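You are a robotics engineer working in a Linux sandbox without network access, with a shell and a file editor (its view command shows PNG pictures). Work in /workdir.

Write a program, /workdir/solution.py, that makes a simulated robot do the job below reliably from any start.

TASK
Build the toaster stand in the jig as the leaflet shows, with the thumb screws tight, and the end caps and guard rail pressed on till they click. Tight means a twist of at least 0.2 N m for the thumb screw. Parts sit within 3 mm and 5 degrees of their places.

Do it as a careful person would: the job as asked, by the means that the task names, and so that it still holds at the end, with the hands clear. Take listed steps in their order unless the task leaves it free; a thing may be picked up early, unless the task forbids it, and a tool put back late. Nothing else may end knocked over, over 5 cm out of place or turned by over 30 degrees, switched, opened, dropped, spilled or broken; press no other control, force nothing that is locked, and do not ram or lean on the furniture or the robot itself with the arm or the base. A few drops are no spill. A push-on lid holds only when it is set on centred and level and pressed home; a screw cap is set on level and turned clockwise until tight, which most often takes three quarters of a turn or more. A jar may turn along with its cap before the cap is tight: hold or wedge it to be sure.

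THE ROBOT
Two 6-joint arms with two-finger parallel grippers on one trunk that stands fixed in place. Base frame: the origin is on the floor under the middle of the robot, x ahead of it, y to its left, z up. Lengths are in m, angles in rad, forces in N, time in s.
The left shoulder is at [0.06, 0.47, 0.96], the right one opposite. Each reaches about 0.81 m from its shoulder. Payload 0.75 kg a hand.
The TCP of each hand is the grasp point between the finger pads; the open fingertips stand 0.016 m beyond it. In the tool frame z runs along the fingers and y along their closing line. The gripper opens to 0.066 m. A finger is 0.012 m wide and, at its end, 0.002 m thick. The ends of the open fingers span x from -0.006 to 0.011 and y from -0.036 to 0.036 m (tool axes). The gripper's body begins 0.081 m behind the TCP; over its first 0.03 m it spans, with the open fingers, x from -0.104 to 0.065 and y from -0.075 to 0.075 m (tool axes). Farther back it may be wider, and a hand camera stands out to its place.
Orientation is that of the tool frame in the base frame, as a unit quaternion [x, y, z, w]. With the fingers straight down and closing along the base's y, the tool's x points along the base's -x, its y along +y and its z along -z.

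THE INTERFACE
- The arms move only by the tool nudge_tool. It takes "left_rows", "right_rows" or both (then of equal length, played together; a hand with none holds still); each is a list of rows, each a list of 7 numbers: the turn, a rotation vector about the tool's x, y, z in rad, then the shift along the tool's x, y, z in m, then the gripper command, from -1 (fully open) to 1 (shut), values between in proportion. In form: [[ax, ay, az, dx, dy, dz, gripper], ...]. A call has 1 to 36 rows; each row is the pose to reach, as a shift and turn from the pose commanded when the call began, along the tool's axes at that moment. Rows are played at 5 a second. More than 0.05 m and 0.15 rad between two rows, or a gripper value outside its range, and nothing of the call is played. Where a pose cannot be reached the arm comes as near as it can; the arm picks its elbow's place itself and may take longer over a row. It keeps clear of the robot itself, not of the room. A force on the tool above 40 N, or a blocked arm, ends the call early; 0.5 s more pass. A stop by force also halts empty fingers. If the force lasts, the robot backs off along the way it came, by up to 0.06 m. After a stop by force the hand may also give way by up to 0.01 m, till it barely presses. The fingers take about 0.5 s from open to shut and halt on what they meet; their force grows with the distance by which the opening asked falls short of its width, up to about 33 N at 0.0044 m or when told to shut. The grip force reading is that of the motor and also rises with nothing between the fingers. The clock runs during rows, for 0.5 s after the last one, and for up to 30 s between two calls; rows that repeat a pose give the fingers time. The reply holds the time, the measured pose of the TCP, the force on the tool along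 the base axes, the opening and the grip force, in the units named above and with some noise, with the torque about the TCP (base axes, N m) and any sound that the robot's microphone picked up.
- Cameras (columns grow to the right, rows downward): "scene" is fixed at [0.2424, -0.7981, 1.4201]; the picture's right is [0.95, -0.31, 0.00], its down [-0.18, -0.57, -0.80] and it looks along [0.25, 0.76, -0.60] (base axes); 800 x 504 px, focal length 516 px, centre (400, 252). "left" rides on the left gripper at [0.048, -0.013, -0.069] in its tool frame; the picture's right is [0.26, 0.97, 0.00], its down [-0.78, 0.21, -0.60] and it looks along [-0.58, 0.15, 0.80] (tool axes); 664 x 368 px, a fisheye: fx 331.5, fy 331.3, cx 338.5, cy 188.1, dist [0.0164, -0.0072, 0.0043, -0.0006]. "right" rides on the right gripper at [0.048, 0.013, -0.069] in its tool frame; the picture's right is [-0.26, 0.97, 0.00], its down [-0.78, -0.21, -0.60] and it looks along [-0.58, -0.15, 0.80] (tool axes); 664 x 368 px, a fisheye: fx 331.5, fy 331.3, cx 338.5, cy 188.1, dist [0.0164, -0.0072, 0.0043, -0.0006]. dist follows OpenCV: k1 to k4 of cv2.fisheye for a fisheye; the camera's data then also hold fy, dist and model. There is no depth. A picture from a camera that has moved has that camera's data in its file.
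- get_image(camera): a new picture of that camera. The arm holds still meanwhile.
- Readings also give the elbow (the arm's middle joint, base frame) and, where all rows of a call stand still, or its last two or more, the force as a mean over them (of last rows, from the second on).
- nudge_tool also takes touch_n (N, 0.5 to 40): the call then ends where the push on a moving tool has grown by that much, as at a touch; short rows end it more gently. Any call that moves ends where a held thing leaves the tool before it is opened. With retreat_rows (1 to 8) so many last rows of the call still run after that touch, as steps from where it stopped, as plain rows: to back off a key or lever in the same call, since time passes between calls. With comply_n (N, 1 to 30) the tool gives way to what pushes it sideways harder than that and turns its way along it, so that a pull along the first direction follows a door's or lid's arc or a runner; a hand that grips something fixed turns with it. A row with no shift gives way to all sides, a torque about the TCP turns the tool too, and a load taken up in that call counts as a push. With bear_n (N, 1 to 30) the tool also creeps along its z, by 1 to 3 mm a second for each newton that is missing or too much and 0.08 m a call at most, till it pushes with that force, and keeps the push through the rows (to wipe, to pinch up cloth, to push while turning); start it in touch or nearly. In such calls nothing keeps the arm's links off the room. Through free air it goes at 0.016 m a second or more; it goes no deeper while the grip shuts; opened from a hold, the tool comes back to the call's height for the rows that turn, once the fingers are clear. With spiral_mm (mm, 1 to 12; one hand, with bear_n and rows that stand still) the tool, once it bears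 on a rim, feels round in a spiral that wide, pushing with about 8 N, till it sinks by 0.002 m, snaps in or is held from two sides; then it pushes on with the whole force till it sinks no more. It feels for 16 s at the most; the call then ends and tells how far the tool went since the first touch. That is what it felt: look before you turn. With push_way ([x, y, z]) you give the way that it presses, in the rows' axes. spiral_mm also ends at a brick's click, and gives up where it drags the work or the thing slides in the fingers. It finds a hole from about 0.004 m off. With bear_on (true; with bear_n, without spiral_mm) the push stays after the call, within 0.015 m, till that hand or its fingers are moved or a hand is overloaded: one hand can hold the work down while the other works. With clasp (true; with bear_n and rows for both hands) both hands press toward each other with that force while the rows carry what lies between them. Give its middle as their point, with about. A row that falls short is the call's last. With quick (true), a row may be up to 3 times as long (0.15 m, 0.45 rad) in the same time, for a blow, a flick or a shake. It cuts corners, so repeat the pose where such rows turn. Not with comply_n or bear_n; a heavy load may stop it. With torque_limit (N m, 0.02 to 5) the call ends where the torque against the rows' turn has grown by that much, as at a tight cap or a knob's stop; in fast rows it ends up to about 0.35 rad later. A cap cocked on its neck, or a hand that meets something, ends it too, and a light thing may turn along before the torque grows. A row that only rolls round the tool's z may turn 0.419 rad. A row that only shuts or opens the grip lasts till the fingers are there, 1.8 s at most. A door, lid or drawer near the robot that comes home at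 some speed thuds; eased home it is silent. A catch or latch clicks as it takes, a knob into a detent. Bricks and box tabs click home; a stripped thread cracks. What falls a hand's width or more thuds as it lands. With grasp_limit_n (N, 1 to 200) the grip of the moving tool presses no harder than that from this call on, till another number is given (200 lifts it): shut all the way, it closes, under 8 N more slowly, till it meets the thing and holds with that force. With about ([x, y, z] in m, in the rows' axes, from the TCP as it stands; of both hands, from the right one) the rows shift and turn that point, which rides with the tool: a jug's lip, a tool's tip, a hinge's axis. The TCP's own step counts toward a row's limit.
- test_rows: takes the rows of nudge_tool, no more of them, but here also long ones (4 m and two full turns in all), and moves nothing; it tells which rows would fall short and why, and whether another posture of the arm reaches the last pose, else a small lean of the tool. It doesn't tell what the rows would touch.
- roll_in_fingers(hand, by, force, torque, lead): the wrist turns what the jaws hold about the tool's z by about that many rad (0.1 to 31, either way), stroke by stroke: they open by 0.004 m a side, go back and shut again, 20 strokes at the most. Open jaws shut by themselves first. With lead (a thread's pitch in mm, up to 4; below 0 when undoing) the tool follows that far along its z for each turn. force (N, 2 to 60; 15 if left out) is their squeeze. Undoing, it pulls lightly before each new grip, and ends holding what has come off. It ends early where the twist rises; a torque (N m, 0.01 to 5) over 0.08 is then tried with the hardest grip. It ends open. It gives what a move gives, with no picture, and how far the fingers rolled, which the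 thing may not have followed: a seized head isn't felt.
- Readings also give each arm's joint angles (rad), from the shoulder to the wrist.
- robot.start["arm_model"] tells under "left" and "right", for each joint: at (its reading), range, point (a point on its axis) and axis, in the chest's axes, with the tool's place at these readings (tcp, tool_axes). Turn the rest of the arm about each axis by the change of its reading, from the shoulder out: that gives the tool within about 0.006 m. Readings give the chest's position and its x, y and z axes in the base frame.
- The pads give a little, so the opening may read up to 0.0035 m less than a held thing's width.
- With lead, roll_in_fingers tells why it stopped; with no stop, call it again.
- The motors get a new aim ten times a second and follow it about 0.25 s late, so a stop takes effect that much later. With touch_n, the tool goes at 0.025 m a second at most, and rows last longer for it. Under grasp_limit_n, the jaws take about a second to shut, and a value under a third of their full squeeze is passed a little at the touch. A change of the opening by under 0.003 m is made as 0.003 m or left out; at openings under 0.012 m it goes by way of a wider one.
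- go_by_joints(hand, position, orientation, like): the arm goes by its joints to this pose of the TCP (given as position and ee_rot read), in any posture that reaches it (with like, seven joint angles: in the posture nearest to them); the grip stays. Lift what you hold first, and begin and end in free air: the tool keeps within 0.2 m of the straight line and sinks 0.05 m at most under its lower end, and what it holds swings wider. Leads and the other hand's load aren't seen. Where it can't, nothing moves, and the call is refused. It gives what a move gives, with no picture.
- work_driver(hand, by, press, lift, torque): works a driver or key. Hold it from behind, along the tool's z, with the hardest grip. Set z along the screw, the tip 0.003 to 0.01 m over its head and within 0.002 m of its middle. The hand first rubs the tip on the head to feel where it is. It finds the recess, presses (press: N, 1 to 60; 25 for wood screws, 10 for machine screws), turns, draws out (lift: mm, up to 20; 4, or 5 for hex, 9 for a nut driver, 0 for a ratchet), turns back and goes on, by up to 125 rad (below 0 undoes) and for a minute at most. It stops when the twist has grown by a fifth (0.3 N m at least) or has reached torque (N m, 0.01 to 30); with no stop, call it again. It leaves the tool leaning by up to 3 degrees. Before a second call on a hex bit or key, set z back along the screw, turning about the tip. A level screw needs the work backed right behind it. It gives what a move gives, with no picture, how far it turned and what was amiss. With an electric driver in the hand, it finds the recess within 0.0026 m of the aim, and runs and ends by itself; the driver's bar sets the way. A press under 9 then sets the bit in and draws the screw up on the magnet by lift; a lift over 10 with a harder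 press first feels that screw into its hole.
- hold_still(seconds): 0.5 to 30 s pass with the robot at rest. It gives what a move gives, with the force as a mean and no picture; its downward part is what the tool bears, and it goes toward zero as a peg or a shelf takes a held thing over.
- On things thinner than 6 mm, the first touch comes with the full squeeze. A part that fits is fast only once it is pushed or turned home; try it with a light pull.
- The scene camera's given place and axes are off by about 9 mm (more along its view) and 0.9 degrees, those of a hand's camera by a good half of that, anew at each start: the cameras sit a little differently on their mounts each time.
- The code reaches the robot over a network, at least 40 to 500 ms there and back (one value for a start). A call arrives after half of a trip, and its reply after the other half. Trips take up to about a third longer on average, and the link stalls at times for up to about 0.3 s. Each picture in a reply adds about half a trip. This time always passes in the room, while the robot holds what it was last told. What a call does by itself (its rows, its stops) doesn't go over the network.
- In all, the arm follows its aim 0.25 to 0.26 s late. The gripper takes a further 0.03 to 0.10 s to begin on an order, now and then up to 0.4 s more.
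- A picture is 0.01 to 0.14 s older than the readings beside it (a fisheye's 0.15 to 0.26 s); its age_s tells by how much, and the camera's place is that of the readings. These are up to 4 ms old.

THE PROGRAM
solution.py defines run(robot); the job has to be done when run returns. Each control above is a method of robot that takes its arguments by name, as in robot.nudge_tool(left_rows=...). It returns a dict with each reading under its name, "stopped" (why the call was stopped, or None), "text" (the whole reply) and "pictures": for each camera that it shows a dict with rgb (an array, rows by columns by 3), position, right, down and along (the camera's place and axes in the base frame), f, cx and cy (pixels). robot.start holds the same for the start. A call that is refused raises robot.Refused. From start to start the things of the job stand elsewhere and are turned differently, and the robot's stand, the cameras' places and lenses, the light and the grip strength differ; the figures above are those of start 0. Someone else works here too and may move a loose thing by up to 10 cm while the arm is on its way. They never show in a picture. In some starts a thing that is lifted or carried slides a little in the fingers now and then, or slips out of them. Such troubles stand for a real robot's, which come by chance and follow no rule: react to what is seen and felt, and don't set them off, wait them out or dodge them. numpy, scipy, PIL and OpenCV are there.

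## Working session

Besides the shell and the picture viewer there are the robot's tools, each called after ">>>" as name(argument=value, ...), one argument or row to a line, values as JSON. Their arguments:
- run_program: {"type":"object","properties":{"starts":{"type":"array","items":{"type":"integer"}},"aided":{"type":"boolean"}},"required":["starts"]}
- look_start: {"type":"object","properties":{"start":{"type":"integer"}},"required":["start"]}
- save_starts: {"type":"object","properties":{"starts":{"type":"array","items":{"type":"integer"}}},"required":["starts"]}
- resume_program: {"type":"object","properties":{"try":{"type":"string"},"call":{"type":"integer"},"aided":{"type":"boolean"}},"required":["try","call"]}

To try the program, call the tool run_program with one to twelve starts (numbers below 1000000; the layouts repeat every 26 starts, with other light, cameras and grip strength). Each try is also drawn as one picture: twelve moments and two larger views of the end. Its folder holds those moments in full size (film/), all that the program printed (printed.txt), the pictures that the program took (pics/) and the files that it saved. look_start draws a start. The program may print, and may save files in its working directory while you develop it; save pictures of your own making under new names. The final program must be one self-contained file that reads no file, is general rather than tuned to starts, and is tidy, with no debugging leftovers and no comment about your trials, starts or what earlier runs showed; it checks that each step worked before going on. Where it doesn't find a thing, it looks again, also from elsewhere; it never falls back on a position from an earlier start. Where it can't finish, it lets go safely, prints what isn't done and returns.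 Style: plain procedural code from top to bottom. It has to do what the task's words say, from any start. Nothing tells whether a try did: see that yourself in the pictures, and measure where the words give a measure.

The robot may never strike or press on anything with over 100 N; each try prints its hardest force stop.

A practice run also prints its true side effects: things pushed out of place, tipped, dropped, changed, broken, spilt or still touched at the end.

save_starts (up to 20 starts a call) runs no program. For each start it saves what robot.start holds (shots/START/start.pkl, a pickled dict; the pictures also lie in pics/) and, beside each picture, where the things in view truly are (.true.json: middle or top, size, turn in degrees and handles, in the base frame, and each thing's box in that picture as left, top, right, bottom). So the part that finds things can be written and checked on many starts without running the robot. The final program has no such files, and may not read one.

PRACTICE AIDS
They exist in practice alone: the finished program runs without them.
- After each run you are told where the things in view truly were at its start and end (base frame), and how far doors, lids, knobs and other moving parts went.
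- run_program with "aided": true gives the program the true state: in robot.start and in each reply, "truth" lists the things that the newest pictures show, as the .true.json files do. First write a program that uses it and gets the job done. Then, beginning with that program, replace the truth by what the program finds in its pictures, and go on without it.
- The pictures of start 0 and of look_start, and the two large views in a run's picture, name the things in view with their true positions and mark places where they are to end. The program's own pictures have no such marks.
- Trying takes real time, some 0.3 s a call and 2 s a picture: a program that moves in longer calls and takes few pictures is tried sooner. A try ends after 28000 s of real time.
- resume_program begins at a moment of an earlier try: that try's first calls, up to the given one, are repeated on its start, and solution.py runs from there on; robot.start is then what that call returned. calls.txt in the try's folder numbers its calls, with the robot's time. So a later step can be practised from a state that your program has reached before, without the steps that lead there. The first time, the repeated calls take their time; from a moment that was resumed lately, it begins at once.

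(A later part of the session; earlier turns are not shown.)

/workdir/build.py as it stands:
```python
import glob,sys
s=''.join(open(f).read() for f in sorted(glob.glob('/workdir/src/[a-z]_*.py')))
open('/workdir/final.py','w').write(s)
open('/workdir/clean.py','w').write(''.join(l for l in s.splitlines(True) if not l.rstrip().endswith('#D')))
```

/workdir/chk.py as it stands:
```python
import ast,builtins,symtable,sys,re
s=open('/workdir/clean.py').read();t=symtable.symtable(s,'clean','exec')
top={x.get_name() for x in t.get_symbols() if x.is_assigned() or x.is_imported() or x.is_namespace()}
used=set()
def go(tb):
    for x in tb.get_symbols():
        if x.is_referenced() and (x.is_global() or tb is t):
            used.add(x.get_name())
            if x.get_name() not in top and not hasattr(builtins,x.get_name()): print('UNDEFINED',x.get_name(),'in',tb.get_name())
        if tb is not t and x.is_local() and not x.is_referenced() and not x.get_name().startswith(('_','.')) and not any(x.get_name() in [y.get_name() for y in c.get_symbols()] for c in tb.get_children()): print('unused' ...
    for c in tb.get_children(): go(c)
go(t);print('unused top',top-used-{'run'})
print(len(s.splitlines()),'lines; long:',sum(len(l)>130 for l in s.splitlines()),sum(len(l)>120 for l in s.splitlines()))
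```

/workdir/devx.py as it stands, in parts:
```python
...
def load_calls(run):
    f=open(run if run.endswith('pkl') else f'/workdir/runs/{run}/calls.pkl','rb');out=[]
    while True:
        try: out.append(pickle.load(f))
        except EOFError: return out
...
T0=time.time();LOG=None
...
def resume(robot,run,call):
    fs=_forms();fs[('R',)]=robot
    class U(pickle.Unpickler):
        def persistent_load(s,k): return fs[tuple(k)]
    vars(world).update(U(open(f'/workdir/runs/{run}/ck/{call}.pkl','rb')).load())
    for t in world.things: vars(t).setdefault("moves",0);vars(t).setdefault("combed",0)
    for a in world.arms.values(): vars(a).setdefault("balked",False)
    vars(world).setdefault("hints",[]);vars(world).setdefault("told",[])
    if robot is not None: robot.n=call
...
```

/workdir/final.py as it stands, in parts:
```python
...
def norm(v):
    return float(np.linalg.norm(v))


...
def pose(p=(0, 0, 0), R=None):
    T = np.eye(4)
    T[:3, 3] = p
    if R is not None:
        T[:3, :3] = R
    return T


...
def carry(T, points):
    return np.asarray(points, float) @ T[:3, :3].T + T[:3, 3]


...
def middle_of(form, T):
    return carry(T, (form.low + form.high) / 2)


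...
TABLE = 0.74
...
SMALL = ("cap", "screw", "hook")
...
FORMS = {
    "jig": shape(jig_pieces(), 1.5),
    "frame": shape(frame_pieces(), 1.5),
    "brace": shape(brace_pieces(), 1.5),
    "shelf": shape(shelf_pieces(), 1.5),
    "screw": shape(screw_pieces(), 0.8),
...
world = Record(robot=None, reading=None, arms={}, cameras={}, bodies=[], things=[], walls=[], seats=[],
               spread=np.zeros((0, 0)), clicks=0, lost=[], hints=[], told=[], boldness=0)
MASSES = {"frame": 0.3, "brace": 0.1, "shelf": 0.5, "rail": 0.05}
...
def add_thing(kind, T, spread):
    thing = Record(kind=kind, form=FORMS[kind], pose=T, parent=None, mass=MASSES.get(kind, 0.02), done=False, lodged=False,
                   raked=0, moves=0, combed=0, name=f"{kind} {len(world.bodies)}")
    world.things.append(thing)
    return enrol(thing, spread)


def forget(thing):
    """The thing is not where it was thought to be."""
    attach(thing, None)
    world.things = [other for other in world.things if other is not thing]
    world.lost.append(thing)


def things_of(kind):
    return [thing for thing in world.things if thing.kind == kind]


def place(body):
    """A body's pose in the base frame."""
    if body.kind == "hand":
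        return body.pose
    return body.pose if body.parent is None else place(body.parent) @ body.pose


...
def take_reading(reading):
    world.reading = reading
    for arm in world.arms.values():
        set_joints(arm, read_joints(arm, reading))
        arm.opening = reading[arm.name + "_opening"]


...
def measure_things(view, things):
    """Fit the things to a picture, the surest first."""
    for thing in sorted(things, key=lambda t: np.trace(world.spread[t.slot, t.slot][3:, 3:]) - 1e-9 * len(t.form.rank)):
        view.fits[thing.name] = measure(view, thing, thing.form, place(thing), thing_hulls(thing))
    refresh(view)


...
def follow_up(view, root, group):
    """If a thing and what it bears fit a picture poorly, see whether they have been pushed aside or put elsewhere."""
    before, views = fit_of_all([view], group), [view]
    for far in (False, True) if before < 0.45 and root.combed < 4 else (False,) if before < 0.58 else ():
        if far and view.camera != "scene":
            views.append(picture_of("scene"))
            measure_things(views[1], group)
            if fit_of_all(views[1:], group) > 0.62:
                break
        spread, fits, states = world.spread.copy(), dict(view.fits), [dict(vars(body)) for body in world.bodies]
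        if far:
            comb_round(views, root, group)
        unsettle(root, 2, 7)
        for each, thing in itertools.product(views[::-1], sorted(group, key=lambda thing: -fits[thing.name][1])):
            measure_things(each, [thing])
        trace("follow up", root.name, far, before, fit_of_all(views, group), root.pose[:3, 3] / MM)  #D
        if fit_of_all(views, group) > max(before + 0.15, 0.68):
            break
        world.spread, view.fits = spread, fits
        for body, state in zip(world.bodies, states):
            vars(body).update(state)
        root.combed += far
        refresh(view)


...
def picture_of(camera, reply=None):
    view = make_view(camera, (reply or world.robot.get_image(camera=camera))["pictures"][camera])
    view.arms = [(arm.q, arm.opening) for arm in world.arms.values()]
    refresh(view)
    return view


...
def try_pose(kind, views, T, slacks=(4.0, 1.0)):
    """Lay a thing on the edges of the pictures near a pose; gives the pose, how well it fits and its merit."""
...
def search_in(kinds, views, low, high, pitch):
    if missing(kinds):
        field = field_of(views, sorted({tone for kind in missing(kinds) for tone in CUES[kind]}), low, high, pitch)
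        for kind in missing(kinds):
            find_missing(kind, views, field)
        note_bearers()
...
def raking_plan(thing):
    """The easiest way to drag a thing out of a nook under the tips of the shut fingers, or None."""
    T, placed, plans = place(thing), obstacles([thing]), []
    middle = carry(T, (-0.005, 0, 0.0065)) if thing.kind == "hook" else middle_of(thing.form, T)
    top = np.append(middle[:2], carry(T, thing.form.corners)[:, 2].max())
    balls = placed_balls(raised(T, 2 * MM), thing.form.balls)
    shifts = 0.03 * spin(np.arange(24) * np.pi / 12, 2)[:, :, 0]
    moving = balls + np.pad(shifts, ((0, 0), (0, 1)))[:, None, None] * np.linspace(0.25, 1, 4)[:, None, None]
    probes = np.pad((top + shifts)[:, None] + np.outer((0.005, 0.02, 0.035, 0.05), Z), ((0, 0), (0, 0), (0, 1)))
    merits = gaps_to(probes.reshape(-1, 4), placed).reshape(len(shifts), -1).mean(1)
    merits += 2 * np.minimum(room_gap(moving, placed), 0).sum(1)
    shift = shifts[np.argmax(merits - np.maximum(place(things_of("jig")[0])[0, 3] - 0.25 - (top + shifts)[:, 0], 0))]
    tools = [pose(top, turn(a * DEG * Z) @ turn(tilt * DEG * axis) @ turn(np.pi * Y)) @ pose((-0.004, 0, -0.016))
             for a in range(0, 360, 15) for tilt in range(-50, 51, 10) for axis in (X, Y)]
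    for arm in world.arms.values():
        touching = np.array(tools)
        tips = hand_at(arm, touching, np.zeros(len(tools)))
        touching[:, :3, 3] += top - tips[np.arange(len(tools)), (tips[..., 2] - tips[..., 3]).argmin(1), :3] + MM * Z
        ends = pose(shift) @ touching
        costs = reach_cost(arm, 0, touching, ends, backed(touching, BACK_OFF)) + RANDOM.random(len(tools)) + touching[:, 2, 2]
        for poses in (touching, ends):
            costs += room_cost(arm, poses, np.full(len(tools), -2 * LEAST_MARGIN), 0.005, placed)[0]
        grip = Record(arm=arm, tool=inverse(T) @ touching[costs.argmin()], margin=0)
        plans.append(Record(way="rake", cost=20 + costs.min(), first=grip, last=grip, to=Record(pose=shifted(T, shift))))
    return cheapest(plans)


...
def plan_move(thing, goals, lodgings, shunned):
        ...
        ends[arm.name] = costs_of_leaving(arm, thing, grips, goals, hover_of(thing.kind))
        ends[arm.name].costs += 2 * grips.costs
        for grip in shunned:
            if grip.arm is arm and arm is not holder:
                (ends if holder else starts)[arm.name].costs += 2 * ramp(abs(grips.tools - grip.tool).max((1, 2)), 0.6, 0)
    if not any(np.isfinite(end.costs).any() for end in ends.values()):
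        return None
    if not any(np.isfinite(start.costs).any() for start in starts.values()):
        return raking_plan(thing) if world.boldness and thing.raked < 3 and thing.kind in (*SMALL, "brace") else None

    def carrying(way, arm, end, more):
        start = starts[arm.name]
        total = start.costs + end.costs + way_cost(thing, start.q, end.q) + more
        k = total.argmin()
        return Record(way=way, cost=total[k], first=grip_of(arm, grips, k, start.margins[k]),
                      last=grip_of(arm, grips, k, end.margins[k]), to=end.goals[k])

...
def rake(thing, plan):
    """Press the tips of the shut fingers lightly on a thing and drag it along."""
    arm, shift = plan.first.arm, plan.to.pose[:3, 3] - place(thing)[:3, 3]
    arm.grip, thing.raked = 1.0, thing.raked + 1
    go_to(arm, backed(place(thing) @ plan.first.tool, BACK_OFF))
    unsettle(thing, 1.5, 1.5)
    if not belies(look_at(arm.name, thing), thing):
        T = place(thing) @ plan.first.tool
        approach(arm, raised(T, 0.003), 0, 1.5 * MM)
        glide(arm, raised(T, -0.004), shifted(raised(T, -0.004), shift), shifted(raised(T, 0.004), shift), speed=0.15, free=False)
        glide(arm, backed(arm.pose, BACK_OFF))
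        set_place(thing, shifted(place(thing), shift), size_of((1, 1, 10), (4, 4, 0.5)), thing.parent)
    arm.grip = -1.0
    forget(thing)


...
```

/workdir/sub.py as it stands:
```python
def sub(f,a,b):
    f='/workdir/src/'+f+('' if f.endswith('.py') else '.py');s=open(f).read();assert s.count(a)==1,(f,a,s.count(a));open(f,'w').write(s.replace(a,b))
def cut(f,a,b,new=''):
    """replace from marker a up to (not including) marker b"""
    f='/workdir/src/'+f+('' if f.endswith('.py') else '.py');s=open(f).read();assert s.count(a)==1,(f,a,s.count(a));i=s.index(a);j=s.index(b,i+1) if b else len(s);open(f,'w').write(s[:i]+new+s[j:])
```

```bash
cd /workdir && sed -n '/^def comb_round/,/^def /p;/^def fit_near/,/^def /p;/^def fit_of_all/,/^def /p' src/e_world.py; sed -n '/^def best_pose/,/^def /p;/^def judged/,/^def /p;/^def find_missing/,/^def /p;/^def search_in/,$p' src/i_find.py; grep -h "find small tray \*" runs/0{39,44,45}*/log.txt | awk '{print $(NF-4)}' | sort | tr '\n' ' '; grep -c "follow up small tray" runs/0{44,45}*/log.txt | cut -d: -f2 | tr '\n' ' '
```

```text
def fit_of_all(views, things):
    """How well some things have fitted some pictures; not a number if too little of them shows."""
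    fits, counts = np.transpose([view.fits[thing.name] for view in views for thing in things])
    return fits @ counts / counts.sum() if counts.sum() > 120 else np.nan


def sights_of(views, root, group, spacing):
def comb_round(views, root, group):
    """Put a thing, with what it bears, where the pictures show it best within a hand's breadth of its place."""
    T, options = root.pose, []
    for x, y, yaw in itertools.product(np.arange(-2, 3) * 0.042, np.arange(-2, 3) * 0.042, (0, -16, 16)):
        root.pose = shifted(turned(T, yaw * DEG * Z, middle_of(root.form, T)), (x, y, 0))
        for size, count in ((1, 800), (0.25, 200)):
            spread = size_of((0.1, 0.1, 6 * size), (16 * size, 16 * size, 0.5))
            root.pose = moved(root.pose, search(sights_of(views, root, group, 12), spread, count))
        sights = sights_of(views, root, group, 6)
        options.append((sum(map_score(view, line, line.pixels[None], 2)[0] - 0.15 * len(line.index)
                            for view, line, _ in sights), root.pose))
    root.pose = max(options, key=lambda option: option[0])[1]


def follow_up(view, root, group):
def fit_near(thing, views, T, spread):
    """Lay a thing on pictures near a pose, without taking the result into the filter."""
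    blockers = thing_hulls(thing)
    for scale in (1, 0.05):
        T = moved(T, lay_on(views, thing.form, T, scale * spread, blockers)[0])
    fits, counts = np.transpose([lay_on([view], thing.form, T, slack_of(thing, T, 0.4), blockers)[2:] for view in views])
    return Record(pose=T, fit=fits @ counts / max(counts.sum(), 12), count=counts.sum(), merit=(fits - 0.4) @ counts)


def slack_of(thing, T, shift_mm):
def best_pose(kind, views, poses, count, likely=()):
    """Of several poses of a thing at one place, the one that fits the pictures best; the likely ones are all tried."""
    views, blockers = best_views(kind, views, poses[0], 4), thing_hulls()
    if kind == "brace":
        T = try_pose(kind, views, poses[0]).pose
        poses, count = [*poses, *(T @ pose(x * X) for x in np.arange(-0.12, 0.121, 0.008))], 2
    shifts = 2.5 * MM * np.array(list(itertools.product((0, -1, 1), repeat=3)))
    poses = sorted(poses, key=lambda T: 200 * overlap(kind, T) - rough_scores(kind, views, T, blockers, shifts).max())
    tried = [try_pose(kind, views, T) for T in poses[:count]] + [try_pose(kind, views, T, (1.2,)) for T in likely]
    best = max(tried, key=lambda each: each.merit * (overlap(kind, each.pose) < 0.15))
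    return max([best] + [try_pose(kind, views, T, (2, 1)) for T in variants(kind, best.pose)], key=lambda each: each.merit)


def blank(field, form, T):
def judged(kind, found, field):
    """A find is good if it lies on the edges, has its colour, rests on something and is not inside anything."""
    tone, corners = CUES[kind][0], placed_balls(found.pose, np.pad(FORMS[kind].corners, ((0, 0), (0, 1))))
    found.hue = field.values[tone].ravel()[cells_of(field, carry(found.pose, probes_of(kind, tone)[0]))].mean()
    afloat = kind in SMALL and room_gap(corners, obstacles(walls=False)) > 4 * MM
    enough = (found.fit - 0.5) * found.count > 42 if kind == "hook" else found.count > (100 if kind in SMALL else 200)
    coloured = found.hue > 0.25 * (kind in SMALL) or kind == "hook" and found.fit > 0.74
    found.good = enough and coloured and found.fit > 0.62 + 0.1 * afloat and overlap(kind, found.pose) < 0.15
    if found.good:
        blank(field, FORMS[kind], found.pose)
    return found


def next_find(kind, views, field):
def find_missing(kind, views, field):
    """Find the missing things of a kind: in their usual places first, then wherever the field suggests them."""
    usual = [best_pose(kind, views, [T], 1) for T in usual_places(kind) if kind not in SMALL and missing([kind])]
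    for found in sorted(usual, key=lambda found: -found.merit):
        if missing([kind]):
            take_in(kind, views, judged(kind, found, field))
    wires, doubtful = field.values["steel"].copy() if kind == "hook" else None, 0
    while missing([kind]) and doubtful < 5 and (found := next_find(kind, views, field)):
        take_in(kind, views, found)
        doubtful += not found.good
    if kind == "hook":
        field.values["steel"] = wires
        for hook in things_of("hook"):
            blank(field, hook.form, place(hook))
        for way in [(0.005, 0.036, RESTS[kind][2:]), *[(0.036, 0.062, RESTS[kind][1:2])] * 2] * 5:
            if missing([kind]):
                take_in(kind, views, hook_by_edges(views, field, *way))


def note_bearers():
def search_in(kinds, views, low, high, pitch):
    if missing(kinds):
        field = field_of(views, sorted({tone for kind in missing(kinds) for tone in CUES[kind]}), low, high, pitch)
        for kind in missing(kinds):
            find_missing(kind, views, field)
        note_bearers()
DEBUG = None  #D
0.70 0.71 0.74 0.76 0.76 0.76 0.77 0.79 0.79 0.79 0.79 0.79 0.79 0.80 0.80 0.81 0.81 0.81 0.81 0.81 0.81 0.81 0.81 0.82 0.82 0.82 0.82 0.83 0.83 0.83 0.83 0.83 0.84 0.84 0.84 0.85 0 0 0 0 0 0 0 0 0 0 1 0 2 0 0 1 0 0 0 10 0 0 0 0 
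```

```bash
cd /workdir && sed -n '/^def try_pose/,/^def /p;/^def usual_places/,/^def /p;/^def variants/,/^def /p;/^def take_in/,/^def /p;/^def best_views/,/^def /p' src/i_find.py; cat t95.py; sed -n '/^def replay/,/^def /p' devx.py | head -20
```

```text
def best_views(kind, views, T, count):
    """The views that show most of a thing at this pose."""
    pieces = joined(gather([(FORMS[kind], T)]), thing_hulls())
    shown = [len(outline(view, FORMS[kind], T, pieces, view.hulls, 8).index) for view in views]
    return [views[k] for k in np.argsort(shown)[::-1][:count] if shown[k] > 3]


def try_pose(kind, views, T, slacks=(4.0, 1.0)):
def try_pose(kind, views, T, slacks=(4.0, 1.0)):
    """Lay a thing on the edges of the pictures near a pose; gives the pose, how well it fits and its merit."""
    form, blockers = FORMS[kind], thing_hulls()
    size = np.ptp(form.corners, axis=0).max() / 2
    for slack in slacks:
        angle = slack * MM / size / DEG * (1.5 if kind in SMALL else 1)
        level = 1 if kind in SMALL or kind == "brace" else 0.1
        M = step_at(middle_of(form, T), T[:3, 3])
        spread = size_of((angle * level, angle * level, angle), (slack, slack, 0.1 if "tray" in kind else slack))
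        step, _, fit, count = lay_on(views, form, T, M @ spread @ M.T, blockers)
        T = moved(T, step)
    usual = kind == "cap" and T[2, 2] > 0.95 or any(apart_from(T, seat) < 3 * MM for seat in usual_places(kind))
    return Record(pose=T, fit=fit, count=count, merit=(fit - 0.5 + 0.12 * usual) * count)


def overlap(kind, T):
def usual_places(kind):
    """Where parts of a kind would be if they were in their tray, and where a tray would be under its large parts."""
    if kind in TRAY_PLACES:
        return [place(tray) @ at for tray in things_of(TRAY_PLACES[kind][0]) for at in tray_places(kind)]
    under = [place(part) @ inverse(at) for part in things_of(kind.split()[0]) for at in tray_places(part.kind)]
    return [pose((*T[:2, 3], TABLE), turn(yaw_of(T) * Z)) for T in under]


def variants(kind, T):
def variants(kind, T):
    """Poses in which a thing looks much as in this one."""
    if kind in ("frame", "shelf"):
        return [T @ pose(R=turn(np.pi * Z))]
    if "tray" in kind:
        return [turned(T, np.pi * Z, middle_of(FORMS[kind], T))]
    if kind == "cap":
        quarters = [X, -X, Y, -Y, 2 * X]
        return [turned(T, T[:3, :3] @ axis * np.pi / 2, middle_of(FORMS[kind], T)) for axis in quarters]
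    return []


def rough_scores(kind, views, T, blockers, shifts):
def take_in(kind, views, found):
    """Add a good find to what is known; a doubtful one is noted as a place to look at again."""
    if DEBUG: DEBUG(kind, found, found.good)  #D
    if found.good:
        level = 3 if kind in SMALL else 1 if kind == "brace" else 0.3
        thing = add_thing(kind, found.pose, size_of((level, level, 3 if kind in SMALL else 1), 2))
        for view in best_views(kind, views, found.pose, 4):
            measure(view, thing, thing.form, place(thing), thing_hulls(thing))
        take_reading(world.reading)
    elif kind in SMALL and found.fit > 0.45 and found.hue > 0.45:
        world.hints.append(Record(kind=kind, pose=found.pose, merit=found.merit))


def find_missing(kind, views, field):
# t95.py RUN ck last keep: redo the small search with only `keep` hooks known
import sys
exec(open('/workdir/final.py').read());exec(open('/workdir/devx.py').read())
def trace(*a): print('%.0f'%(time.time()-T0),*map(_f,a))
run,ck,b,keep=sys.argv[1],*map(int,sys.argv[2:5])
resume(None,run,ck);C=load_calls(run);V={}
for i in range(1,b+1):
    k,kw,r=C[i]
    if k!='get_image': take_reading(r);continue
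    V[i]=picture_of(kw['camera'],r)
ks=sorted(V);s=[k for k in ks if V[k].camera=='scene'][0]
wide=[V[k] for k in ks if k<=s];close=[V[k] for k in ks if k>s]
for t in things_of('hook')[keep:]: forget(t)
world.lost=[]
find_small(things_of('jig')[0],close+wide[:10])
def replay(run,ck,upto,kind=None,fit=True):
    """offline: resume checkpoint, replay readings, gather views (landmarks fitted)"""
    resume(None,run,ck)
    if run not in _CALLS: _CALLS.clear();_CALLS[run]=load_calls(run)
    C=_CALLS[run];views={}
    for i in range(ck+1,upto+1):
        k,kw,r=C[i]
        if k=='get_image':
            v=picture_of(kw['camera'],r);views[i]=v
            if fit: measure_things(v,[t for t in landmarks() if t.kind!=kind or t.done])
        else: take_reading(r)
    return views
```

```bash
cd /workdir && cat > /tmp/e.py <<'EOF'
exec(open('sub.py').read())
sub('i_find','''    if kind == "brace":
        T = try_pose(kind, views, poses[0]).pose
        poses, count = [*poses, *(T @ pose(x * X) for x in np.arange(-0.12, 0.121, 0.008))], 2
''','''    if kind in ("brace", "small tray"):
        T, (length, count) = try_pose(kind, views, poses[0]).pose, (0.12 * X, 2) if kind == "brace" else (0.08 * Y, 4)
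        poses = [*poses, *(T @ pose(share * length) for share in np.linspace(-1, 1, 31))]
''')
sub('e_world','''    for far in (False, True) if before < 0.45 and root.combed < 4 else (False,) if before < 0.58 else ():''',
'''    doubted = before < 0.45 or before < 0.58 and root.doubts > 1
    root.doubts = root.doubts + 1 if before < 0.58 else 0 if before > 0.65 else root.doubts
    for far in (False, True) if doubted and root.combed < 4 else (False,) if before < 0.58 else ():''')
sub('e_world','raked=0, moves=0, combed=0,','moves=0, combed=0, doubts=0,')
sub('j_grasp','''        return raking_plan(thing) if world.boldness and thing.raked < 3 and thing.kind in (*SMALL, "brace") else None''',
'''        raked = sum(norm(spot - place(thing)[:3, 3]) < 0.012 for spot in world.raked)
        return raking_plan(thing) if raked < 2 * world.boldness and thing.kind in (*SMALL, "brace") else None''')
sub('l_hands','''    arm.grip, thing.raked = 1.0, thing.raked + 1
''','''    arm.grip = 1.0
    world.raked.append(place(thing)[:3, 3])
''')
sub('j_grasp','''    middle = carry(T, (-0.005, 0, 0.0065)) if thing.kind == "hook" else middle_of(thing.form, T)
    top = np.append(middle[:2], carry(T, thing.form.corners)[:, 2].max())
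''','''    corners = carry(T, thing.form.corners[:8] if thing.kind == "hook" else thing.form.corners)
    top = np.append(corners.mean(0)[:2] if thing.kind == "hook" else middle_of(thing.form, T)[:2], corners[:, 2].max())
''')
EOF
python /tmp/e.py; grep -n "lost=\[\]\|told=" src/*.py | cut -c1-200; sed -i 's/lost=\[\], /lost=[], raked=[], /' src/e_world.py; sed -i 's/vars(t).setdefault("combed",0)/vars(t).setdefault("combed",0);vars(t).setdefault("doubts",0)/; s/vars(world).setdefault("hints",\[\]);/&vars(world).setdefault("raked",[]);/' devx.py; python build.py;  grep -n "raked=" src/*.py | cut -c1-200; python - <<'EOF' 2>&1 | tail -32
exec(open('/workdir/final.py').read());exec(open('/workdir/devx.py').read())
def trace(*a): print('%.0f'%(time.time()-T0),*map(_f,a))
print(FORMS['hook'].corners[:9]*1e3)
run='045_start196';resume(None,run,55);C=load_calls(run);V={}
for i in range(1,42):
    k,kw,r=C[i]
    if k!='get_image': take_reading(r);continue
    V[i]=picture_of(kw['camera'],r)
wide=[v for i,v in V.items() if i<=27];jig=things_of('jig')[0]
for t in list(world.things):
    if t.kind in (*SMALL,'small tray'): forget(t)
world.lost=[];x,y,_=jig.pose[:3,3]
search_in(['small tray'], wide, (0.22, y - 0.62, TABLE + 0.002), (x + 0.17, y + 0.62, TABLE + 0.07), 0.005)
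resume(None,run,55)
for i in range(56,440):
    k,kw,r=C[i]
    if k!='get_image': take_reading(r);continue
    if i in(159,264,292,432):
        class R:
            def get_image(s,camera): return C[27][2] if camera=='scene' else r
        world.robot=R();v=picture_of(kw['camera'],r);t=things_of('small tray')[0];measure_things(v,[jig:=things_of('jig')[0],t]);follow_up(v,t,[t]);print(i,v.fits[t.name],t.pose[:3,3],t.doubts)
EOF
```

```text
src/e_world.py:7:               spread=np.zeros((0, 0)), clicks=0, lost=[], hints=[], told=[], boldness=0)
src/e_world.py:7:               spread=np.zeros((0, 0)), clicks=0, lost=[], raked=[], hints=[], told=[], boldness=0)
[[-14.6  -6.9   0. ]
 [  4.6  -6.9   0. ]
 [  4.6   6.9   0. ]
 [-14.6   6.9   0. ]
 [-14.6  -6.9  13. ]
 [  4.6  -6.9  13. ]
 [  4.6   6.9  13. ]
 [-14.6   6.9  13. ]
 [ -2.7  -5.1 -16.5]]
3 find small tray * [343.9 -137.7 769.6] tilt 0.20 fit 0.84 hue 0.55 n 1276
3 follow up small tray 11 False 0.54 0.65 [312.8 -121.3 739.8]
159 (0.5379696255311457, 172) [ 0.311 -0.111  0.74 ] 1
3 follow up small tray 11 False 0.55 0.55 [311.4 -112.8 739.7]
264 (0.5488269527633723, 295) [ 0.311 -0.111  0.74 ] 2
292 (0.5813636136462305, 141) [ 0.311 -0.111  0.74 ] 2
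432 (0.6214670374768865, 111) [ 0.311 -0.111  0.74 ] 2
```

```bash
cd /workdir && cp -r src src_bak14 && python build.py && python chk.py | grep -v '^unused ' ; wc -l clean.py final.py; cat mkfull.sh; ls runs | tail -20; df -h . | tail -1
```

```text
3598 lines; long: 0 77
  3598 clean.py
  3645 final.py
  7243 total
#!/bin/sh
# self-contained dev build (logs + checkpoints) as solution.py
cd /workdir; python build.py; cat final.py devx.py > solution.py
printf '\njob=run\ndef run(robot):\n    Rec.limit=%s;watchdog(Rec.limit+900)\n    try: job(Rec(robot))\n    except TimeoutError as e: print(e)\n' ${1:-5400} >> solution.py
044_start169
044_start172
044_start175
044_start178
045_start182
045_start184
045_start187
045_start190
045_start191
045_start192
045_start194
045_start196
045_start201
045_start203
045_start205
045_start206
046_start184
047_start184
048_start184
049_start184
/dev/vda        252G   20G   62G  25% /
```

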